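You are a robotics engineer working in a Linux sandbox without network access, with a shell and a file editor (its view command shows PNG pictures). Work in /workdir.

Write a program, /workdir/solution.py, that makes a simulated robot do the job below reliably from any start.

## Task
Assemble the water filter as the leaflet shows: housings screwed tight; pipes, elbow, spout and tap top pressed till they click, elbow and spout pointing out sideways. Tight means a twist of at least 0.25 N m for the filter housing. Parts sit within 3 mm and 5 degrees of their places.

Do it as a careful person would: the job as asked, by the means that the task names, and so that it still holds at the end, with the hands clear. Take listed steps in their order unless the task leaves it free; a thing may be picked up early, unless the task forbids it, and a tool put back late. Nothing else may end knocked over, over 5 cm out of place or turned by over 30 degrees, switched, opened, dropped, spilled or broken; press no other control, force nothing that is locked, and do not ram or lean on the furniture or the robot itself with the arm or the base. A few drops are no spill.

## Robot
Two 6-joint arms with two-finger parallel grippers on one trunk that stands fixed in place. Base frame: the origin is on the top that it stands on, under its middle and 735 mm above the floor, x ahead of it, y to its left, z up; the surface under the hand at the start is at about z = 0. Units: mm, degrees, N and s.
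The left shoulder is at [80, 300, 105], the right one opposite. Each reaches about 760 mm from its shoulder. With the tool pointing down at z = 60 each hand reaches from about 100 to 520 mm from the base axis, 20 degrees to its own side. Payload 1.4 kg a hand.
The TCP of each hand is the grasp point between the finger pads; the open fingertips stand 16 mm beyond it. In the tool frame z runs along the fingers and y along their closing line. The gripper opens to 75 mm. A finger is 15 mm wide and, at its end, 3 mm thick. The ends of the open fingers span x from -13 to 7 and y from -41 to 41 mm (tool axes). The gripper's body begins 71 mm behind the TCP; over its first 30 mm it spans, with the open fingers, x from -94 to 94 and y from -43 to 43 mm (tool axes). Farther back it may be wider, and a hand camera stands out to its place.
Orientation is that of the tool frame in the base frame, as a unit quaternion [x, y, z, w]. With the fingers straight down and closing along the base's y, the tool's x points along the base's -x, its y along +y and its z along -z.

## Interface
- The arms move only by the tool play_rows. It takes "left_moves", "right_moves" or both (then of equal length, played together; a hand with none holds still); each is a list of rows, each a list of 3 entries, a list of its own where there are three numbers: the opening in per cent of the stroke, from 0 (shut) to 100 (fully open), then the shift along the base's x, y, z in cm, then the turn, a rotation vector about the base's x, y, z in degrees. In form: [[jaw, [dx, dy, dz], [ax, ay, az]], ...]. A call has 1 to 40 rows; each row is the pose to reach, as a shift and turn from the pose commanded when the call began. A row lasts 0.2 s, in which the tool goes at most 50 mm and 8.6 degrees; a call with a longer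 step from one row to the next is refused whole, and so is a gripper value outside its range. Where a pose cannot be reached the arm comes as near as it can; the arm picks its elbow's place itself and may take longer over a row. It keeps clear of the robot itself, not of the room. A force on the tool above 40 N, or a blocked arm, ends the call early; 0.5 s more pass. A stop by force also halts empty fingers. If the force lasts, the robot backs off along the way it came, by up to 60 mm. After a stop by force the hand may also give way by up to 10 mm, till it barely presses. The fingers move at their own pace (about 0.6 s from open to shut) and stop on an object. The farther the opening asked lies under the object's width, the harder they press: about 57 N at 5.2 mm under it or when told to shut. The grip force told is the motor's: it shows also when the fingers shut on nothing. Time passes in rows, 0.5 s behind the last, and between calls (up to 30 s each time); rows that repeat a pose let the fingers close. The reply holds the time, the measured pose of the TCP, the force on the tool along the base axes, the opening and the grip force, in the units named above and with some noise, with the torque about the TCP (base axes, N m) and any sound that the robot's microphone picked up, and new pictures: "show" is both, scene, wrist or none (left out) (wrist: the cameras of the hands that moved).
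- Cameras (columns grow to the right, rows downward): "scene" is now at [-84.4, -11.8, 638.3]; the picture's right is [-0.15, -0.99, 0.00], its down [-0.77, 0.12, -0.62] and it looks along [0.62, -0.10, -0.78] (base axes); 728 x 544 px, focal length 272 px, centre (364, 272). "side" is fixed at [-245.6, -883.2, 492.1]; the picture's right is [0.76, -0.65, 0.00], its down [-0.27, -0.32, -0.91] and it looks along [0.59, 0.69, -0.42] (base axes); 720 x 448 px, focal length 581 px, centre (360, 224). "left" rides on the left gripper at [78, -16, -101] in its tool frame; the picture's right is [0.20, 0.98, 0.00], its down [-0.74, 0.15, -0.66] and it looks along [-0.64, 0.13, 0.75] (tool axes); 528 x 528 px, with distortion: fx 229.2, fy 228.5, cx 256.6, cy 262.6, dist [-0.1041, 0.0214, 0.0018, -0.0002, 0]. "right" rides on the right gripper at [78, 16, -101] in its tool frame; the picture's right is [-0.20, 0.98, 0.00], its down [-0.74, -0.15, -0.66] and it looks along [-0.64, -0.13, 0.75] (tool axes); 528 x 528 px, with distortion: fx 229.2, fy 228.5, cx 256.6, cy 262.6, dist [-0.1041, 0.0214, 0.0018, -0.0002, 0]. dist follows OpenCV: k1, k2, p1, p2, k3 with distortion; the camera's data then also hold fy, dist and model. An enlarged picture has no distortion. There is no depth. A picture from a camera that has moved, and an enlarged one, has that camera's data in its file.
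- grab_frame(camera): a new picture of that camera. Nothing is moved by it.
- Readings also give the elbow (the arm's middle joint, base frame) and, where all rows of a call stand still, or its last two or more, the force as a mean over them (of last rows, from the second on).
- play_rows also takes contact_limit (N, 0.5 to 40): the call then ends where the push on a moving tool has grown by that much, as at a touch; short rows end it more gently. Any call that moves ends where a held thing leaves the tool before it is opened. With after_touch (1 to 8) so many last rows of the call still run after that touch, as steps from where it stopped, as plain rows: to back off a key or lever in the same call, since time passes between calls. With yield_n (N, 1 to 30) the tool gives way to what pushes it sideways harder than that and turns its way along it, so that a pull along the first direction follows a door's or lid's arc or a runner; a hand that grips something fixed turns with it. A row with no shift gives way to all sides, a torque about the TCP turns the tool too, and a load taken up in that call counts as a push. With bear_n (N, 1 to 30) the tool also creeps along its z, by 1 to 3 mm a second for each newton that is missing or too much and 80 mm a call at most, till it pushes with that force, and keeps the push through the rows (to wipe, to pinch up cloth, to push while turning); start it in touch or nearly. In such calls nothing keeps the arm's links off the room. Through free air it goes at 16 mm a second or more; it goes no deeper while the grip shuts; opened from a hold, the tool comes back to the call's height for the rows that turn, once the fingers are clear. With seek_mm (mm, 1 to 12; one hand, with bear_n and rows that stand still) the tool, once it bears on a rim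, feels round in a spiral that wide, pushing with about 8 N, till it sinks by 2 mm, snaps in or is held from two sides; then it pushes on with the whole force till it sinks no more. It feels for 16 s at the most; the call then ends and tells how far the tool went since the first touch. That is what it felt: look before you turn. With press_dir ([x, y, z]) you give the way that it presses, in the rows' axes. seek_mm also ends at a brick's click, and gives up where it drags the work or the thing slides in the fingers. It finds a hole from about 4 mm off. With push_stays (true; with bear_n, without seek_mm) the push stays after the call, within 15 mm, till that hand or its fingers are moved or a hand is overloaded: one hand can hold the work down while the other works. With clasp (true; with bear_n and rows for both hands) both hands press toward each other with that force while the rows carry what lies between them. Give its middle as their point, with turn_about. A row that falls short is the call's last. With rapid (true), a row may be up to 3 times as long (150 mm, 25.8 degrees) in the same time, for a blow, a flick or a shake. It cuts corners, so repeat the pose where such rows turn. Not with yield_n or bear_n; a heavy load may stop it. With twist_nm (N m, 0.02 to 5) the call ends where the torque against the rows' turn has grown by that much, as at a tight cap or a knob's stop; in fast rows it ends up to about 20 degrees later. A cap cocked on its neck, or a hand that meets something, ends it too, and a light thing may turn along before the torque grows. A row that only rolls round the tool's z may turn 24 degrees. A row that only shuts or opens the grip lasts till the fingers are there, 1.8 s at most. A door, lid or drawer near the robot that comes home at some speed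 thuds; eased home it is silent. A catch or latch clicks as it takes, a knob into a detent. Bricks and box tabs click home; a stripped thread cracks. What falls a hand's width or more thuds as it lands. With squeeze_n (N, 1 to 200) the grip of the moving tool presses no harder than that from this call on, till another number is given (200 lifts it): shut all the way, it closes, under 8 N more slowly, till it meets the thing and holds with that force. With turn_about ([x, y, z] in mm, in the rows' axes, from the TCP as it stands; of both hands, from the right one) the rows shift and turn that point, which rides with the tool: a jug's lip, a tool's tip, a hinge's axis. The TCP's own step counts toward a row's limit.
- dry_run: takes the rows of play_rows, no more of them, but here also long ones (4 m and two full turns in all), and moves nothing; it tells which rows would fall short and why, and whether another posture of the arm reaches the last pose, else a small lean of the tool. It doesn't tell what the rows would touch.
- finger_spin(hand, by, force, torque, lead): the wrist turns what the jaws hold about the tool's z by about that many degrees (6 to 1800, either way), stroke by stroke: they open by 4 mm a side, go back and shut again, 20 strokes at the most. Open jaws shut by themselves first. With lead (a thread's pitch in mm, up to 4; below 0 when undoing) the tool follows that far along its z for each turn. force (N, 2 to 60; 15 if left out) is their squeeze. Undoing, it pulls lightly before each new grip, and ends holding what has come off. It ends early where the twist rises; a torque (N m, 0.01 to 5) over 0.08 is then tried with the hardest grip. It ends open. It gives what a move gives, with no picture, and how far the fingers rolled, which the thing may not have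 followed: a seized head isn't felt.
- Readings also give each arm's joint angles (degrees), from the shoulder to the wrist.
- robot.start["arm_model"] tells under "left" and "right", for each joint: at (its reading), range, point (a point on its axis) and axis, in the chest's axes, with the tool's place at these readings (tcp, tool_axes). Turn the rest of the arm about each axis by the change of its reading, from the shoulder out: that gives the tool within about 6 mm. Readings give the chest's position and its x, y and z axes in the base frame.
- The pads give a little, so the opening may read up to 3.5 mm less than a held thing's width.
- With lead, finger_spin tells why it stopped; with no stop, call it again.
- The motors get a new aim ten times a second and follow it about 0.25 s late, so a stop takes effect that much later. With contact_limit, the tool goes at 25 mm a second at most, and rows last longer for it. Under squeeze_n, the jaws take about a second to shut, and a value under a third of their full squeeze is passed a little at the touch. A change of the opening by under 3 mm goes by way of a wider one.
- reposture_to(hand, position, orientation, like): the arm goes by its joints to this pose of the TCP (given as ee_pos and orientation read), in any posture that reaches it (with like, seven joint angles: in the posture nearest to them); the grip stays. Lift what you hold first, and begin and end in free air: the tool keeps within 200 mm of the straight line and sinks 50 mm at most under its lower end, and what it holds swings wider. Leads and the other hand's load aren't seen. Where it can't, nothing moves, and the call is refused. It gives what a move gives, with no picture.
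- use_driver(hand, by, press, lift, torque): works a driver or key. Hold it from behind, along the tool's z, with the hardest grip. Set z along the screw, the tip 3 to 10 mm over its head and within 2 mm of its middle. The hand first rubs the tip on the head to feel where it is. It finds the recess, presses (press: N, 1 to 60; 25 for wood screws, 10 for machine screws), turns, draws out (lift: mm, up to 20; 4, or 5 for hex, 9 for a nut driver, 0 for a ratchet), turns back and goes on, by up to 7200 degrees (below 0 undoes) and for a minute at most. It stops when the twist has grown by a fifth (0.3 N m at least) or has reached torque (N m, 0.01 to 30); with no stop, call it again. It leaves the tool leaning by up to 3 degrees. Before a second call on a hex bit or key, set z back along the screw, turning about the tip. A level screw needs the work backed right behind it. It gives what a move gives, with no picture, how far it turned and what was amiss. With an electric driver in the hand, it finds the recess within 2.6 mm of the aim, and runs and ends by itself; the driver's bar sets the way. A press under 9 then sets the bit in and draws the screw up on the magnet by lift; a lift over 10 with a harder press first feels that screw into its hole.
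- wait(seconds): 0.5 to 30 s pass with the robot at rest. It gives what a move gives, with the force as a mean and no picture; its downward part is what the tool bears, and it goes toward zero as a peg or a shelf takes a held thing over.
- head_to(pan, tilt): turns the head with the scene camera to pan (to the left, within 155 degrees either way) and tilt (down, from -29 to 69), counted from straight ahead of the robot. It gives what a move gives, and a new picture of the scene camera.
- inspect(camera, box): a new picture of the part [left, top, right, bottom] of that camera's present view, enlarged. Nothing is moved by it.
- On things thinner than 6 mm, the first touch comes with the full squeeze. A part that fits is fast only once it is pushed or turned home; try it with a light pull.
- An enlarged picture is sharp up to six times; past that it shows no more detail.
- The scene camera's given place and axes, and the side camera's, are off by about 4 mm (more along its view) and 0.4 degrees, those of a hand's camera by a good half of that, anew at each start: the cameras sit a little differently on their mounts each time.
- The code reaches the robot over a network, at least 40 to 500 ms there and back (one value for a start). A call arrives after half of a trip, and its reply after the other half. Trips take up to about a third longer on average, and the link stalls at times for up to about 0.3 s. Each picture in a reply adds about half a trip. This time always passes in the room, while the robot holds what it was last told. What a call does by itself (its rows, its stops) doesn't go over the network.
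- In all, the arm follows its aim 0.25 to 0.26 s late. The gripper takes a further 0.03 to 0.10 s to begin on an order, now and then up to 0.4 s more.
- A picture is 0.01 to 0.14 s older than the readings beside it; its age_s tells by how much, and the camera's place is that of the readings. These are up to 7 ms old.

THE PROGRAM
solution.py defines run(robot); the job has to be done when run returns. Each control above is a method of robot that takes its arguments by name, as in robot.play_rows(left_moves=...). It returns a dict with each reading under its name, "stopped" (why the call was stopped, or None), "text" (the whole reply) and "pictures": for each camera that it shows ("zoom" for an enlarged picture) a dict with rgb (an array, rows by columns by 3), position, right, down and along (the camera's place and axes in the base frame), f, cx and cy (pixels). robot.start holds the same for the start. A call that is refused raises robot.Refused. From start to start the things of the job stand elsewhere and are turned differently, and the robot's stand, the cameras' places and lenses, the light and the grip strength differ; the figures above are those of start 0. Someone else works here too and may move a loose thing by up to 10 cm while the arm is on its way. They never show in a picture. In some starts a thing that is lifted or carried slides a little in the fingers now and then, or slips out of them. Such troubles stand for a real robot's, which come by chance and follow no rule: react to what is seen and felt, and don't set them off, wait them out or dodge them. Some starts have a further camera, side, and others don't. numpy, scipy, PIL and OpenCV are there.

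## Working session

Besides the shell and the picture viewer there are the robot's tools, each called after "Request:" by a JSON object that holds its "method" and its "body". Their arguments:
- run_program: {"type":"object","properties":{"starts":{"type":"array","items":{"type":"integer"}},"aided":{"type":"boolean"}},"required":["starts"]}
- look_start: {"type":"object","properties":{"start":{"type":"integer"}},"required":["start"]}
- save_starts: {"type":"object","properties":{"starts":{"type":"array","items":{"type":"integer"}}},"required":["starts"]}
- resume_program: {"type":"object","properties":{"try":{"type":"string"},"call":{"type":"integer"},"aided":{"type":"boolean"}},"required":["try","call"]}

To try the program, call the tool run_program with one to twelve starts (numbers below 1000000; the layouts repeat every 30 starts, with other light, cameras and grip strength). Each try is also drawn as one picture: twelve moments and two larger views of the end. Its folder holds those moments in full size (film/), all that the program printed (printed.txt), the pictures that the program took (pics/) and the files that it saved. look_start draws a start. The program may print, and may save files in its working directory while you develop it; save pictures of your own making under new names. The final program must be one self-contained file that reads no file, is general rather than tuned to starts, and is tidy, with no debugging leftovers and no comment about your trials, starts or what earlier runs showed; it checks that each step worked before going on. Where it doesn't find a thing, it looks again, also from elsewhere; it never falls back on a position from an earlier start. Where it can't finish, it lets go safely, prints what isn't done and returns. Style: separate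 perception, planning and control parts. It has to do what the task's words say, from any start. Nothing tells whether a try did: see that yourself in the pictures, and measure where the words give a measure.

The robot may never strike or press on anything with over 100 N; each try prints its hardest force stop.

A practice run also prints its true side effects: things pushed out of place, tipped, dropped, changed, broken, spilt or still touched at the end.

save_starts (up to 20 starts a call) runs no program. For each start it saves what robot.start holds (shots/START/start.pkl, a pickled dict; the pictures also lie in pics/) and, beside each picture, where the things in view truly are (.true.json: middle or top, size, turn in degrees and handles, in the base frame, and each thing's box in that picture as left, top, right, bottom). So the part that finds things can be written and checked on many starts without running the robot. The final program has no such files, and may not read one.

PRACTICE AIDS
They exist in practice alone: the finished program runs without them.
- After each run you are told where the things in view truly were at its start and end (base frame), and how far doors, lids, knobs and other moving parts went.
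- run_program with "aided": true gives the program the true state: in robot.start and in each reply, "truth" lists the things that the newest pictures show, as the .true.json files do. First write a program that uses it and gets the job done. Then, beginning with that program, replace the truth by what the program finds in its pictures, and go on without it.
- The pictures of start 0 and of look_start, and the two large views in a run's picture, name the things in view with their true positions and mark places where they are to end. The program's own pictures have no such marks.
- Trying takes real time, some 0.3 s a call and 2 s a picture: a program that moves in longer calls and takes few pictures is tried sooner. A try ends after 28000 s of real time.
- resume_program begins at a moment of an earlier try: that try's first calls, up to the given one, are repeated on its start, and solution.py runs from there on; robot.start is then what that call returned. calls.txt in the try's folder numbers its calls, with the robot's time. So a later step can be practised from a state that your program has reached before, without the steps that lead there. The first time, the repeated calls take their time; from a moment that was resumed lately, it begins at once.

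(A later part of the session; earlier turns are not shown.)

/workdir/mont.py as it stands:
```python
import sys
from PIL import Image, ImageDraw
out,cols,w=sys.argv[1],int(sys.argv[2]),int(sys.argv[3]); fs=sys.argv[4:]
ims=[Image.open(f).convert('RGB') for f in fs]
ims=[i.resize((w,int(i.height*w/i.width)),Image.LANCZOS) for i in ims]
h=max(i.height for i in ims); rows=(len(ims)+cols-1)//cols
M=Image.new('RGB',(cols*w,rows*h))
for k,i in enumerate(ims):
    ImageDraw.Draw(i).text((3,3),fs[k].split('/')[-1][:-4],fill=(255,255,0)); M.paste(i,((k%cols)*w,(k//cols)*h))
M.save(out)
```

```bash
cd /workdir; cat src/s25_catalogue.py
```

```text
from s20_shapes import *  #DEV

# ======================================================================================
# CATALOGUE: the parts, the base, the work board and the robot's own body.
# A part's frame has its origin at the bottom and z up, as it stands once it is fitted.
# ======================================================================================


def tipped(*degrees, axis=0):
    return [turn(axis, angle * DEG) for angle in degrees]


class Kind:
    """A sort of part.
    grips: (a, b, half width, closing direction or None for any) lines along which it may be pinched.
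    rests: the ways it lies on a flat top. shaky: for each, what it costs to leave it so.
    leans: further ways to look for it.
    entry: how far it slides into its place. hover: the height above its place from which it is lowered.
    drop: how far above its place it may be let go. finish: what makes it fast. pinned: it enters by a pin.
    play: how far it may lie aside in its place. sure: the share of its outline that a clear sighting shows.
    weight: in newtons, where it is enough to bend the arm."""

    def __init__(self, name, solids, colour, grips, rests, entry, drop, leans=(), twin=None, is_round=True,
                 hover=None, finish=None, body=None, sure=0.55, pinned=False, shaky=None, play=0.8, weight=0.0):
        self.name, self.shape, self.colour, self.grips, self.weight = name, Shape(solids), colour, grips, weight
        self.rests, self.leans, self.is_round, self.finish, self.sure = rests, list(leans), is_round, finish, sure
        self.entry, self.drop, self.hover, self.pinned = entry, drop, hover or entry + 13.0, pinned
        self.leeway, self.shaky, self.play = 0.0 if finish else drop - 3.0, shaky or [0.0] * len(rests), play
        self.twins = np.array([np.eye(4)] + ([] if twin is None else [twin]))
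        self.body = Rods.of(body) if body else self.shape.rods
        self.hull = thinned(self.shape.skin, np.clip(self.shape.reach / 5, 4.0, 10.0))
        self.corners = self.shape.skin[ConvexHull(self.shape.skin).vertices]

    def equals(self, steps):
        """Moves that leave the part looking the same."""
        spins = turn(2, np.arange(steps if self.is_round else 1) * 2 * math.pi / steps)
        return (self.twins[:, None] @ spins).reshape(-1, 4, 4)

    def apart(self, A, B):
        """The distance and the angle between two poses of the part."""
        best = []
        for twin in self.twins:
            C = A @ twin
            angle = angle_between(C[:3, 2], B[:3, 2]) if self.is_round else norm(difference(C, B)[3:])
            best.append((angle, norm(apply(C, self.shape.middle) - apply(B, self.shape.middle))))
        return min(best)[::-1]

    def levelled(self, T):
        """The pose turned about the part's middle to the nearest way of lying on a flat top."""
        up, ups = T[2, :3], (np.array(self.rests)[:, None] @ self.twins)[..., 2, :3].reshape(-1, 3)
        if self.is_round:
            ups = np.c_[np.outer(norm(ups[:, :2]), unit(up[:2] + 1e-9)), ups[:, 2]]
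        nearest = ups[(ups @ up).argmax()]
        rotation = exp_rotation(unit(np.cross(nearest, up)) * angle_between(nearest, up))
        return T @ pose(rotation, self.shape.middle - rotation @ self.shape.middle)


def end_for_end(length):
    return shift(z=length) @ turn(0, math.pi)


def cartridge_kind(name, tint):
    return Kind(name, [rod(0, 100, 18.05, tint, bore=6.1)], tint, [(30, 100, 18.0, None)], tipped(0, 90),
                entry=24.1, drop=3.0, twin=end_for_end(100.0), weight=0.7)


def spout_solids():
    arc = [(31.2 - 31.2 * math.cos(t), 0, 141 + 31.2 * math.sin(t)) for t in np.linspace(0, math.pi, 11)]
    bends = [(0, 0, 53)] + arc + [(62.4, 0, 126)]
    return ([rod(0, 14, 4.7, CHROME, rims=(1, 0)), rod(14, 45.3, 12.1, CHROME), rod(45.3, 53, 12.1, CHROME, 5.2, rims=(0, 0))]
            + [rod(a, b, 4.65, CHROME, rims=(0, b is bends[-1])) for a, b in zip(bends, bends[1:])])


def pipe_solids():
    solids = [rod((-14.5, 0, 26.4), (14.5, 0, 26.4), 6.0, BLUE, rims=(0, 0))]
    for x in (-20, 20):
        solids += [rod((x, 0, 0), (x, 0, 13.2), 3.85, BLUE, rims=(1, 0)), rod((x, 0, 13.2), (x, 0, 34.5), 6.5, NEUTRAL)]
    return solids


RING = Kind("seal ring", [rod(0, 4.6, 29.5, RED, bore=24.7)], RED, [(0, 4.6, 29.5, None)], tipped(0),
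            entry=16.9, drop=9.0, leans=tipped(15, 30, 45, 60, 80), twin=end_for_end(4.6), sure=0.65)
SEDIMENT = cartridge_kind("white sediment cartridge", WHITE)
CARBON = cartridge_kind("black carbon cartridge", BLACK)
RESIN = cartridge_kind("orange resin cartridge", ORANGE)
CARTRIDGES = (SEDIMENT, CARBON, RESIN)
GUIDE = Kind("top guide", [rod(0, 9.5, 5.4, NEUTRAL, rims=(1, 0)), rod(9.5, 19.8, 16.0, NEUTRAL),
                           rod(19.8, 23, 16.0, NEUTRAL, 13.0, rims=(0, 1))], NEUTRAL,
             [(9.5, 19.8, 16.0, None)], tipped(0, 41.5, 90, 180), entry=9.5, drop=5.2, pinned=True, play=2.0)
HOUSING = Kind("housing", [rod(0, 16, 27.6, BLUE, bore=25.4), rod(16, 96.7, 27.2, ANY, rims=(0, 0), clear=True),
                           rod(96.7, 116, 27.4, BLUE), rod(116, 119, 27.4, BLUE, 24.5, rims=(0, 1))], BLUE,
               [(40, 116, 27.4, None)], tipped(0, 90, 180), entry=13.2, drop=10.2, hover=122.0, finish="screw",
               body=[rod(0, 119, 27.6, BLUE)], sure=0.43, weight=0.7)
PIPE = Kind("link pipe", pipe_solids(), BLUE,
            [((-13, 0, 26.4), (13, 0, 26.4), 6.0, None), (13.2, 34.5, 26.5, EX)]
            + [((x - 3.5, 0, 17.25), (x + 3.5, 0, 17.25), 17.25, EZ) for x in (-20, 20)], tipped(0, 90, 180),
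            entry=10.2, drop=5.0, leans=tipped(60, 120), twin=turn(2, math.pi), is_round=False, finish="click",
            sure=0.5, pinned=True, shaky=(25.0, 0.0, 2.0))
ELBOW = Kind("elbow", [rod(0, 0.7, 3.2, GREEN, 3.87, rims=(1, 0)), rod(0.7, 13.9, 3.87, GREEN, rims=(SOFT, 0)),
                       rod(13.9, 36.4, 7.37, GREEN, rims=(1, SOFT)), rod(36.4, 38.0, 7.37, GREEN, 6.1, rims=(0, 1)),
                       rod((5, 0, 29), (25.6, 0, 29), 5.37, GREEN, rims=(0, SOFT)),
                       rod((25.6, 0, 29), (26.5, 0, 29), 5.37, GREEN, 4.5, rims=(0, 1))], GREEN,
             [(13.9, 36.6, 7.4, None), ((9.6, 0, 24.2), (9.6, 0, 33.8), 17.0, EX), (1.0, 11.3, 3.9, EX),
              ((11.3, 0, 29), (25.6, 0, 29), 5.35, EZ), ((-3.6, 0, 19), (3.6, 0, 19), 19.0, EZ)],
             [turn(0, side * 90 * DEG) @ turn(2, side * -4.4 * DEG) for side in (1, -1)] + tipped(180),
             entry=11.2, drop=5.0, leans=tipped(0, 55, -55) + tipped(-90, axis=1), is_round=False, finish="click",
             pinned=True, shaky=(0.0, 0.0, 6.0),
             body=[rod(0, 13.9, 3.9, GREEN), rod(13.9, 37.7, 7.4, GREEN), rod((5, 0, 29), (26.5, 0, 29), 5.35, GREEN)])
TRIM = Kind("trim ring", [rod(0, 11.5, 20.0, CHROME, bore=10.65)], CHROME, [(0, 11.5, 20.0, None)], tipped(0),
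            entry=12.8, drop=6.0, leans=tipped(25, 50), twin=end_for_end(11.5), sure=0.52, play=1.5)
SPOUT = Kind("spout", spout_solids(), CHROME, [(22, 45.3, 12.0, None), (55, 96, 4.7, None)], tipped(93, -93),
             entry=14.0, drop=5.0, is_round=False, finish="click", sure=0.42, pinned=True, weight=0.55)
SPOUT_STEM = Shape(spout_solids()[:4])
TAP = Kind("tap top", [rod(0, 20, 16.0, BLUE, bore=4.0, bores=(1, 0)), rod(20, 22, 16.0, BLUE, 14.0, rims=(0, 1))],
           BLUE, [(0, 20, 16.0, None)], tipped(0, 90, 180), entry=13.9, drop=6.0, leans=tipped(25), finish="click")
POINTERS = (ELBOW, SPOUT)

# The base's frame: origin in the middle of its top, x toward the spout.
NECKS = [(x, 27.0) for x in (-110.0, -25.0, 60.0)]
SOCKETS = [(x, -44.0) for x in (-140.0, -87.5, -47.5, -2.5, 37.5)]
BASE_HEIGHT = 36.7
BASE_BLOCK = Block.box((-165, -70, -BASE_HEIGHT), (165, 70, 0))


def upright(xy, height, radius, bore=0.0, foot=0.0, tint=NEUTRAL, rims=(1, 1)):
    return rod((*xy, foot), (*xy, height), radius, tint, bore=bore, rims=rims, bores=(0, 1))


def base_shape():
    solids = [upright(xy, 16.9, 23.75, 19.4) for xy in NECKS] + [upright(xy, 24.1, 5.42, rims=(0, 1)) for xy in NECKS]
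    solids += [upright(xy, 9.6, 8.43, 4.3) for xy in SOCKETS] + [upright((135, 30), 12.8, 9.9, 5.33)]
    solids += [upright((135, -40), 3.5, 11.0), upright((135, -40), 16.4, 3.6, foot=3.5, tint=ANY, rims=(0, 1))]
    lines = [((-158, s * 69.85, -2.9), (158, s * 69.85, -2.9), s * EY, EZ, NEUTRAL) for s in (1, -1)]
    lines += [((s * 164.7, -63, -2.9), (s * 164.7, 63, -2.9), s * EX, EZ, NEUTRAL) for s in (1, -1)]
    return Shape(solids, lines, [Block.box((-162, -67, -BASE_HEIGHT), (162, 67, -3.5))])


def box_rim(low, high, radius):
    """Rods along the twelve edges of a box."""
    corners = np.array(list(itertools.product(*zip(low, high))), float)
    return Rods.of([rod(a, b, radius, ANY) for a, b in itertools.combinations(corners, 2) if np.sum(a != b) == 1])


BASE = base_shape()
BASE_RIM = box_rim((-163, -68, 2 - BASE_HEIGHT), (163, 68, -2), 5.0)

# The leaflet's steps in their order: the kind of part and its place on the base.
STEPS = ([(RING, shift(*xy)) for xy in NECKS]
         + [(kind, shift(*xy)) for kind, xy in zip(CARTRIDGES, NECKS)]
         + [(GUIDE, shift(*xy, 90.5)) for xy in NECKS]
         + [(HOUSING, shift(*xy, 3.7)) for xy in NECKS]
         + [(PIPE, shift(x, -44.0, -0.6)) for x in (-67.5, 17.5)]
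         + [(ELBOW, shift(-140.0, -44.0, -1.6) @ turn(2, math.pi)), (TRIM, shift(135.0, 30.0)),
            (SPOUT, shift(135.0, 30.0, -1.2)), (TAP, shift(135.0, -40.0, 2.5))])

# Where a part may stand upright and loose: on the base, and in the holders of the board.
BASE_SOCKETS = {ELBOW: [shift(-140.0, -44.0, 1.0), shift(135.0, 30.0, -1.1)], SPOUT: [shift(135.0, 30.0, -1.2)]}
SMALL_HOLDERS = [(6.2, -214.9), (6.2, -254.9), (6.2, -299.9), (6.2, -339.9), (8.2, -406.8)]
SPOUT_HOLDER = (96.4, -240.0)
BOARD_SOCKETS = {ELBOW: [shift(*xy) for xy in SMALL_HOLDERS], SPOUT: [shift(*SPOUT_HOLDER, 1.5)],
                 PIPE: [shift(6.2, y) @ turn(2, math.pi / 2) for y in (-234.9, -319.9)]}
THREAD_PITCH, THREAD_TURNS = 3.0, 3.0

# The board's frame: origin on its top, x away from the robot. Holders, leaflet and walls are fixed to it.
BOARD_TOP = 12.0
BOARD_BLOCK = Block.box((-133.5, -449, -60), (371, 449, 0))
LEAFLET_BLOCK = Block([(x, y, z) for y in (-19, -443) for x, z in ((177, 0), (330, 264), (371, 264), (371, 0))])
HOLDERS = [[upright((-78.8, y), 12.3, 11.15, 6.1) for y in (225.1, 310.2, 395.2)],
           [upright(xy, 10.6, 9.9, 4.7) for xy in SMALL_HOLDERS], [upright(SPOUT_HOLDER, 31.5, 17.0, 12.6)]]
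SOCKET_HOLDERS = Shape(HOLDERS[1] + HOLDERS[2])
RAILS = [rod((x, y - 31, 4.4), (x, y + 31, 4.4), 3.6, NEUTRAL) for x in (-95.5, -63.0) for y in (-225, -310, -395)]
BOARD = Shape(sum(HOLDERS, []), [((-133.3, -440, -1), (-133.3, 440, -1), -EX, EZ, ANY),
                                 ((371.4, 20, -1), (371.4, 440, -1), EX, EZ, ANY),
                                 ((-120, 449.1, -1), (360, 449.1, -1), EY, EZ, ANY),
                                 ((-120, -449.1, -1), (150, -449.1, -1), -EY, EZ, ANY),
                                 ((177.1, -20, 2), (177.1, -441, 2), -EZ, -EX, NEUTRAL)])
TABLE_HALF_WIDTH = 620.0


def rim_rods(corners, z, radius):
    return [rod((*a, z), (*b, z), radius, ANY) for a, b in zip(corners, corners[1:])]


# The edges of the board and of the table.
BOARD_RIM = Rods.of(rim_rods([(-133, -449), (-133, 449), (371, 449), (371, -449), (-133, -449)], -5.0, 6.0)
                    + rim_rods([(-250, 622), (371, 622), (371, 449)], -BOARD_TOP, 8.0)
                    + rim_rods([(371, -449), (371, -622), (-250, -622)], -BOARD_TOP, 8.0))
BOARD_SOLIDS = ([BOARD_BLOCK, LEAFLET_BLOCK, Rods.of(RAILS)] + [Rods.of(group) for group in HOLDERS]
                + [Block.box((372, -2000, -500), (900, 2000, 1500)),
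                   Block.box((-1500, TABLE_HALF_WIDTH + 5, -500), (900, 2000, 1500))])

# What stands still in the robot's frame: the table, the head's pole and the feet of the arms.
TABLE_BLOCK = Block.box((-2000, -2000, -500), (2000, 2000, 0))
ROBOT_SOLIDS = [Rods.of([rod((0, 0, 0), (0, 0, 40), 58, ANY), rod((0, 0, 0), (-90, 0, 700), 34, ANY)])]
for foot in ARM_FOOT.values():
    ROBOT_SOLIDS += [Block.box(foot + (-38, -105, -5), foot + (42, 105, 8)),
                     Rods.of([rod(foot, foot + (0, 0, 70), 46, ANY)])]

# The hand in the tool frame. A finger by its sections: z, the x of its back edge, its thickness.
FINGER_FRONT, FINGER_TIP, FULL_OPENING = 6.5, 16.0, 75.0
FINGER_SECTIONS = np.array([(16, -8, 3), (8, -13, 4.5), (0, -20, 6), (-10, -29, 8), (-23, -40, 12), (-42, -61, 18),
                            (-53, -96, 23), (-68, -96, 23)], float)


def finger_back(z):
    return np.interp(-z, -FINGER_SECTIONS[:, 0], FINGER_SECTIONS[:, 1])


def hand_spheres():
    """Rows of x, y, z, radius, the finger that the sphere moves with, and the gap to leave round it."""
    rows = []
    for z in (14.4, 10.5, 5.5, -1.5, -10.5, -22.0, -37.0, -56.0):
        r = np.interp(-z, -FINGER_SECTIONS[:, 0], FINGER_SECTIONS[:, 2]) / 2
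        back, front = finger_back(z) + r, FINGER_FRONT - r
        rows += [(x, side * r, z, r, side, np.interp(-z, (-10, 20, 56), (0.7, 2.0, 4.0))) for side in (1, -1)
                 for x in np.linspace(back, front, 2 + int((front - back) / max(5.0, 2.2 * r)))]
    rows += [(x, y, -75, 15, 0, 4) for x in (-80, -56, -32, -9) for y in (-29, 0, 29)]
    rows += [(-44, 0, z, 30, 0, 5) for z in (-105, -135, -165)] + [(-80, 0, -97, 17, 0, 5)]
    rows += [(x, 0, -116 + 0.1 * x, 11, 0, 4) for x in (-5, 15, 35, 55)] + [(78, 0, -104, 22, 0, 4)]
    return np.array(rows, float)


HAND = hand_spheres()
FINGERTIPS = HAND[:, 2] > 0.0
HAND_SAMPLE = (np.arange(len(HAND)) % 3 == 0) | (HAND[:, 2] < -90.0)
# The robot refuses to bring the hand's spheres nearer than this to its own body.
SELF_MARGINS = np.interp(-HAND[:, 2], (-15, 0, 22, 56, 75, 110), (2, 15, 21, 14, 27, 5))
CAMERA_SIDE = {"left": -16.0, "right": 16.0}
# Spheres that cover the arm: the link that they ride on, x, y, z, radius.
ARM = np.array([(1, 0, 0, z, 46) for z in (130, 195)] + [(1, 0, y, 264, 50) for y in (-28, 28)]
               + [(2, -55, 0, z, 42) for z in (15, 70, 130, 190)]
               + [(2, -60, y, 245, 36) for y in (-18, 18)] + [(3, 0, 0, 40, 36), (3, 0, 0, 74, 36), (3, -55, 0, 74, 34)], float)


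def hand_points(hand, opening):
    """The centres of the hand's spheres in the tool frame, for one opening or for several."""
    points = HAND[:, :3] + np.asarray(opening, float)[..., None, None] / 2 * HAND[:, 4:5] * EY
    points[..., 1] += CAMERA_SIDE[hand] * np.clip((HAND[:, 0] + 5) / 83, 0, 1) * (HAND[:, 2] < -100)
    return points


def arm_points(frames):
    return np.stack([apply(frames[int(row[0])], row[1:4]) for row in ARM], -2)


def arm_solid(hand, q):
    """A whole arm as rods; the last one stands for the fingers."""
    f = link_frames(hand, q)
    ends = [((0, 0, 0, 50), (0, 20, 0, 105), 46), ((1, 0, 0, -25), (1, 0, 0, 290), 46), ((2, -55, 0, -20), (2, -60, 0, 270), 42),
            ((3, 0, 0, 0), (3, -15, 0, 100), 46), ((6, -44, 0, -166), (6, -44, 0, -55), 62),
            ((6, -10, 0, -112), (6, 96, 0, -104), 34), ((6, -12, 0, -60), (6, -4, 0, 16), 52)]
    return Rods.of([rod(apply(f[a[0]], a[1:]), apply(f[b[0]], b[1:]), radius, ANY) for a, b, radius in ends])


@functools.lru_cache(maxsize=64)
def finger_screens(opening):
    """The two fingers as solids that hide things from the hand's camera, a little larger than they are."""
    front = [(x, y, z + 2.0 * (z > 15)) for z, back, thick in FINGER_SECTIONS[:6]
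             for x in (back - 2.0, FINGER_FRONT + 1.5) for y in (-0.8, thick + 2.0)]
    rear = [(x, y, z) for x in (-98, FINGER_FRONT + 1.5) for y in (-1, 25) for z in (-48, -70)]
    return [Block((np.array(corners) + (0, opening / 2, 0)) * (1, side, 1)) for side in (1, -1) for corners in (front, rear)]
```

```bash
cd /workdir; d=runs/023_start33/dbg; python3 mont.py v/m.png 4 400 $d/208.jpg $d/209.jpg $d/210.jpg $d/219.jpg $d/220.jpg $d/239.jpg $d/240.jpg $d/248.jpg; awk '/^STEP 14/,/^STEP 15/' runs/023_start42/log.txt | grep -v "^TEXT" | cut -c1-200 | head -190
```

```text
STEP 14 elbow [call 642 t 1324 cpu 93 mem 314]
   base by head 2.73
   tiles #162
survey (tap[188,-400,10]0.79 spou[389,-383,21]0.55 trim[494,-590,6]0.73 elbo[398,-555,7]0.39) missing ()
  search [544.0 86.7 24.0] missing (elbow) #170 [call 656 t 1345 cpu 99 mem 314]
  search [146.8 85.9 12.8] missing (elbow) #171 [call 658 t 1353 cpu 101 mem 314]
  search [145.6 -552.3 12.2] missing (elbow) #172 [call 662 t 1369 cpu 101 mem 314]
  search [191.7 435.8 12.2] missing (elbow) #173 [call 666 t 1381 cpu 101 mem 314]
  search [365.0 -504.6 20.2] missing (elbow) #174 [call 670 t 1392 cpu 103 mem 314]
  search [592.3 458.3 12.0] missing (elbow) #175 [call 674 t 1402 cpu 103 mem 314]
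  search [207.0 -331.2 16.5] missing (elbow) #176 [call 678 t 1412 cpu 105 mem 314]
  search [463.3 -192.7 31.5] missing (elbow) #177 [call 680 t 1422 cpu 106 mem 314]
  search [626.5 -617.5 12.0] missing (elbow) #178 [call 682 t 1428 cpu 106 mem 314]
  search [328.1 174.2 24.0] missing (elbow) #179 [call 686 t 1439 cpu 107 mem 314]
  search [275.9 -65.1 33.3] missing (elbow) #180 [call 690 t 1454 cpu 107 mem 314]
  search [546.9 -53.6 24.0] missing (elbow) #181 [call 693 t 1467 cpu 108 mem 314]
  search [636.2 177.1 24.0] missing (elbow) #182 [call 697 t 1480 cpu 108 mem 314]
  search [86.7 -154.3 12.0] missing (elbow) #183 [call 701 t 1491 cpu 110 mem 314]
  search [257.8 305.8 23.2] missing (elbow) #184 [call 705 t 1505 cpu 110 mem 314]
  search [407.7 -294.7 25.7] missing (elbow) #185 [call 710 t 1519 cpu 112 mem 314]
  search [133.6 -665.3 12.0] missing (elbow) #186 [call 712 t 1526 cpu 113 mem 314]
  search [91.4 130.0 12.1] missing (elbow) #187 [call 716 t 1537 cpu 114 mem 314]
  search [526.1 483.6 12.0] missing (elbow) #188 [call 718 t 1543 cpu 114 mem 314]
  search [627.8 -616.7 12.0] missing (elbow) #189 [call 722 t 1553 cpu 115 mem 314]
  leg right 5.95 final tilt 46 > 45 w 34.00 at [398.4 -555.3 6.84] [call 722 t 1553 cpu 116 mem 314]
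   look prior 0.23 -10.11 ()
   not there True #190
   look prior 0.43 19.12 ((0.43 19.26))
   sight 0.44 chi 0 [0.03 0.05 0.02] [0.01 -0.05 0.14] #191
   look prior 0.41 17.45 ((0.41 16.93))
   sight 0.39 chi 0 [0.35 -0.21 -0.28] [0.05 -0.11 0.58] #192
   examined elbow (0.10 0.78 0.75) moved [0.58 1.27 -0.27] 0.75
   glide [0.04 -0.37 0.52] dq [0.03 0.39 -0.79 -0.69 0.00 0.13]
   glide [-1.08 0.66 -2.79] dq [0.03 -0.01 0.67 0.46 0.01 0.01]
   glide [0.17 0.49 -1.11] dq [-0.15 0.08 0.09 0.10 -0.33 -0.07]
   gripped 0.00 of 10.70
 TROUBLE the fingers did not close on the part [call 736 t 1590 cpu 120 mem 314]
   base by head 2.68
   tiles #193
survey (tap[188,-400,10]0.79 spou[389,-383,21]0.55 trim[494,-590,6]0.73 elbo[399,-554,7]0.39) missing ()
  leg right 19.43 stop tilt 3 > 3 w 10.70 at [398.9 -554.1 6.57] [call 749 t 1596 cpu 127 mem 314]
   look prior 0.46 23.65 ()
   sight 0.42 chi 0 [-0.01 -0.06 -0.11] [-0.02 0.34 -0.11] #201
   look prior 0.27 -4.51 ()
   not there True #202
   look prior 0.40 19.32 ((0.41 20.48) (0.41 12.42))
   sight 0.40 chi 0 [0.02 -0.19 0.26] [-0.01 0.01 0.19] #203
   examined elbow (0.84 0.10 0.73) moved [-0.24 -0.97 -0.42] 0.52
   glide [0.33 -0.29 2.74] dq [0.02 -0.44 0.08 0.06 0.03 -0.06]
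   glide [-3.78 -4.64 2.40] dq [-0.59 -0.15 -0.36 -0.55 -0.05 0.02]
 TROUBLE the fingers met something on their way [call 760 t 1633 cpu 129 mem 314]
   base by head 2.71
   tiles #204
survey (tap[188,-400,10]0.79 spou[389,-383,21]0.55 trim[494,-590,6]0.73 elbo[399,-555,6]0.39 elbo[388,-551,20]0.39) missing ()
   look prior 0.14 -25.47 ((0.48 30.49))
   sight 0.44 chi 0 [0.56 0.07 -0.44] [0.02 -0.25 -0.08] #212
   look prior 0.15 -22.32 ((0.63 50.35))
   sight 0.54 chi 4 [0.39 0.73 0.36] [9.54 -1.48 1.11] #213
   examined elbow (0.88 1.14) moved [11.1 6.39 -10.8] 177.82
  leg right 26.49 stop tilt 24 > 34 w 38.00 at [399.3 -544.5 8.74] [call 777 t 1656 cpu 140 mem 314]
   look prior 0.36 9.29 ((0.57 35.88))
   sight 0.52 chi 0 [0.13 -0.31 -0.16] [-0.36 -0.12 0.44] #214
   examined elbow (1.03) moved [-1.24 -20.4 -2.22] 177.23
  leg right 12.15 final tilt 36 > 52 w 34.00 at [398.1 -564.9 6.52] [call 780 t 1670 cpu 140 mem 314]
   look prior 0.27 -4.87 ()
   not there True #215
   look prior 0.44 21.92 ((0.44 22.02))
   sight 0.41 chi 0 [0.01 -0.01 -0.03] [-0.02 -0.11 0.00] #216
   look prior 0.34 5.76 ((0.51 20.86))
   sight 0.37 chi 1 [-0.44 0.74 0.53] [1.32 2.40 -1.55] #217
   examined elbow (0.10 0.80 0.93) moved [3.78 23.2 8.39] 151.28
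   glide [-0.38 -0.22 -1.28] dq [0.04 0.09 0.16 0.20 0.03 0.00]
   glide [0.43 1.82 0.90] dq [-0.14 -0.08 -0.20 -0.48 0.15 -0.00]
   glide [-0.21 0.76 0.87] dq [-0.03 -0.27 0.18 0.04 0.12 0.17]
   gripped 0.00 of 34.00
 TROUBLE the fingers did not close on the part [call 793 t 1699 cpu 144 mem 314]
   base by head 2.74
   tiles #218
survey (tap[188,-400,10]0.79 spou[389,-383,21]0.55 trim[494,-590,6]0.73 elbo[406,-556,7]0.63) missing ()
  leg right 26.09 stop tilt 3 > 3 w 38.00 at [405.5 -555.8 6.51] [call 806 t 1705 cpu 151 mem 314]
   look prior 0.80 73.20 ((0.81 75.01))
   sight 0.76 chi 1 [0.06 -0.03 0.20] [0.60 -0.32 -0.33] #226
   examined elbow (1.45) moved [0.90 -1.82 -0.26] 0.68
   glide [-0.51 -2.29 -1.05] dq [0.17 0.10 0.05 0.31 0.08 -0.13]
   glide [-0.44 0.35 0.15] dq [0.05 -0.27 0.46 0.35 -0.17 0.19]
   gripped 37.00 of 38.00
   held 0.75 [-2.35 -0.57 -0.91] [0.98 0.08 2.21] #227
  onward 21.42 stop [207.8 17.8 7.35] [-0.08 -1.00 0.00]
   held 0.63 [-0.31 -0.08 0.85] [0.53 -0.45 -0.04] #228
   glide [0.31 -0.05 -1.51] dq [-0.06 0.47 -0.31 -0.25 0.24 -0.09]
   glide [-1.22 0.90 0.93] dq [-0.10 -0.06 -0.11 -0.14 -0.21 -0.10]
  leg right 16.24 stop tilt 45 > 45 w 34.00 at [188.7 6.37 6.62] [call 823 t 1757 cpu 163 mem 314]
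   look prior 0.58 40.15 ((0.60 42.77))
   sight 0.53 chi 2 [1.53 1.85 -0.60] [0.25 -0.80 -0.67] #229
   examined elbow (1.05) moved [2.03 5.51 -1.01] 1.03
   glide [-0.88 2.00 1.16] dq [-0.13 0.25 0.63 -0.54 0.02 -0.41]
   glide [-0.90 0.66 1.77] dq [-0.06 -0.43 -0.08 0.02 0.24 0.22]
   gripped 32.10 of 34.00
   slipped? (0.28 0.40 0.21 0.34 0.24 0.23 0.23 0.19)
   held 0.40 [-2.18 -1.89 -0.95] [-5.49 0.60 5.52] #230
  onward 11.19 stop [367.3 -490.7 12.0] [-0.00 0.00 1.00]
   held 0.70 [-1.21 -0.72 1.76] [-0.50 0.26 0.03] #231
   sight 0.63 chi 1 [1.21 -2.65 0.03] [-0.03 0.01 -0.03] #232
  at [-3.93 0.35 23.4]
   glide [-1.19 -0.13 0.08] dq [0.13 -0.42 0.62 0.63 0.01 0.16]
   held 0.70 [-0.11 0.08 0.13] [-0.04 -0.21 0.13] #233
   sight 0.61 chi 1 [0.75 -2.31 0.26] [0.05 0.04 -0.12] #234
  at [-0.67 -0.17 15.8]
   head cost 0.29
   aligned 0.76 92.32 [-2.15 3.30 2.68] [-0.33 -0.32 0.14]
   TWICE elbow 0.68 0.73 along -2.20 [0.24 -0.25 2.20] [-0.10 0.77 0.17] #235
   glide [0.35 -0.85 5.91] dq [0.12 -0.64 -0.19 -0.40 0.51 -0.15]
  entered [0.86 -0.85 13.6] of 11.20
  push 3.50 [0.10 -0.04 13.3] read [2.30 -3.40 3.50] 32.10
  push 3.50 [0.19 -0.50 13.3] read [-0.20 1.90 5.90] 32.10
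   glide [-0.05 0.11 0.39] dq [-0.02 -0.18 0.10 0.11 -0.09 -0.05]
   held 0.71 [0.13 -0.17 0.47] [-0.17 -0.18 -0.09] #236
   sight 0.60 chi 1 [0.90 -1.55 0.00] [0.07 0.08 -0.09] #237
  at [-0.12 0.00 16.4]
   head cost 0.36
   aligned 0.75 92.11 [-2.40 2.90 2.92] [-0.31 -0.31 0.16]
   TWICE elbow 0.69 0.70 along 0.20 [-0.10 -0.20 -0.18] [-0.21 0.29 0.15] #238
   glide [0.68 0.66 5.36] dq [0.05 -0.37 -0.20 -0.66 0.82 -0.13]
  entered [1.19 1.09 13.3] of 11.20
  push 3.50 [0.59 1.11 12.5] read [0.90 5.60 3.10] 32.10
  push 3.50 [-0.36 -0.89 12.5] read [0.50 6.20 3.70] 32.10
   glide [-0.39 -0.76 0.16] dq [0.07 -0.09 0.04 0.11 -0.07 0.00]
   held 0.69 [-0.16 -0.15 0.20] [-0.23 -0.05 -0.14] #239
   sight 0.59 chi 0 [0.56 -1.34 0.28] [-0.00 0.06 -0.08] #240
  at [-0.10 -0.83 15.6]
   head cost 0.31
   hand costs [0.00 0.16 0.25 0.31]
   aligned 0.49 40.85 [-0.80 1.43 -2.04] [-0.24 -0.02 -0.02]
   TWICE elbow 0.69 0.77 along -1.00 [0.35 -0.15 0.95] [-0.09 -0.31 -0.13] #241
   glide [1.19 0.23 5.59] dq [0.07 -0.03 -0.60 -0.93 1.05 0.42]
  entered [1.83 0.65 13.5] of 11.20
  push 3.50 [-0.43 1.28 12.6] read [0.90 5.10 5.20] 32.10
  push 3.50 [1.28 -1.14 13.1] read [-0.90 6.20 2.80] 32.10
   glide [-0.73 0.77 -0.04] dq [0.03 -0.03 0.11 -0.14 0.05 0.31]
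   held 0.70 [-0.17 -0.09 0.32] [-0.24 -0.02 -0.13] #242
   sight 0.58 chi 0 [0.34 -0.97 0.36] [0.03 0.07 -0.04] #243
  at [-0.08 2.22 15.7]
   head cost 0.36
   aligned 0.74 93.89 [-2.13 2.72 2.81] [-0.23 -0.25 0.16]
   TWICE elbow 0.67 0.67 along -0.33 [0.00 -0.35 0.33] [-0.43 0.35 -0.01] #244
   glide [1.52 1.02 5.40] dq [-0.11 -0.39 -0.39 -0.76 0.53 -0.26]
  entered [2.23 2.87 13.2] of 11.20
  push 3.50 [1.11 3.14 12.5] read [0.80 5.40 4.30] 32.10
  push 3.50 [0.73 1.41 12.6] read [1.10 1.80 5.30] 32.10
   glide [0.63 1.86 0.38] dq [-0.18 -0.44 0.53 0.45 -0.04 -0.46]
   held 0.72 [-0.03 0.08 0.61] [-0.21 0.22 -0.14] #245
   sight 0.59 chi 0 [0.73 -0.66 0.13] [0.01 0.06 0.01] #246
  at [0.23 0.27 16.2]
   head cost 0.36
   aligned 0.74 94.03 [-2.56 2.45 2.95] [-0.23 -0.27 0.10]
   TWICE elbow 0.70 0.69 along -0.27 [0.09 -0.06 0.26] [0.04 0.23 0.11] #247
   glide [1.60 -0.66 5.53] dq [0.03 -0.36 -0.36 -0.33 0.77 -0.09]
  entered [1.80 -2.08 13.3] of 11.20
  push 3.50 [-0.44 -1.38 12.8] read [4.00 -2.50 4.70] 32.10
  push 3.50 [-0.03 -1.77 12.8] read [0.30 1.40 5.70] 32.10
   glide [-1.18 -0.71 -0.51] dq [0.19 0.28 -0.16 -0.37 0.15 0.30]
   held 0.73 [-0.04 0.13 0.55] [-0.32 -0.18 -0.02] #248
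   sight 0.61 chi 0 [0.30 -1.31 0.19] [0.01 0.05 -0.12] #249
  at [-1.54 0.47 15.2]
   head cost 0.36
   aligned 0.74 88.86 [-1.73 2.60 2.44] [-0.24 -0.24 0.18]
   TWICE elbow 0.70 0.69 along -0.60 [0.29 -0.11 0.55] [-0.07 0.04 0.03] #250
   glide [1.58 -0.49 5.54] dq [0.07 -0.14 -0.50 -0.57 0.98 0.16]
  entered [0.94 0.17 13.4] of 11.20
  push 3.50 [-0.62 1.33 12.5] read [3.60 -2.20 3.00] 32.10
  push 3.50 [-0.41 0.88 12.5] read [-1.50 5.60 3.00] 32.10
   glide [0.86 -0.21 -0.41] dq [-0.10 0.47 -0.69 -0.51 -0.10 0.59]
   held 0.70 [-0.12 -0.44 0.04] [0.08 -0.14 -0.08] #251
   sight 0.61 chi 0 [0.26 -0.55 -0.19] [0.01 0.06 -0.05] #252
  at [1.55 -0.97 16.0]
   head cost 0.36
   aligned 0.74 91.30 [-1.67 1.88 2.61] [-0.24 -0.29 0.10]
   TWICE elbow 0.69 0.68 along -0.04 [-0.07 -0.19 0.05] [-0.12 0.24 -0.18] #253
   glide [1.94 1.02 5.83] dq [-0.04 -0.25 -0.28 -0.51 1.13 0.04]
  entered [4.02 1.06 13.7] of 11.20
  push 3.50 [2.12 0.62 12.5] read [2.30 -1.90 3.70] 32.10
  push 3.50 [1.40 -0.14 12.6] read [-1.20 5.70 2.60] 32.10
   glide [0.62 0.69 0.69] dq [-0.13 -0.26 0.13 0.10 -0.12 -0.49]
   held 0.70 [-0.21 -0.07 0.37] [-0.10 0.14 -0.12] #254
   sight 0.56 chi 0 [0.52 -0.53 -0.17] [0.03 0.05 -0.05] #255
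  at [1.30 3.91 16.5]
   head cost 0.36
   aligned 0.75 102.13 [-1.82 1.83 2.50] [-0.16 -0.25 0.15]
   TWICE elbow 0.67 0.68 along -0.24 [0.34 -0.23 0.16] [-0.22 -0.17 0.18] #256
   glide [0.87 -0.50 5.76] dq [0.13 -0.27 -0.35 -0.58 0.97 0.09]
```

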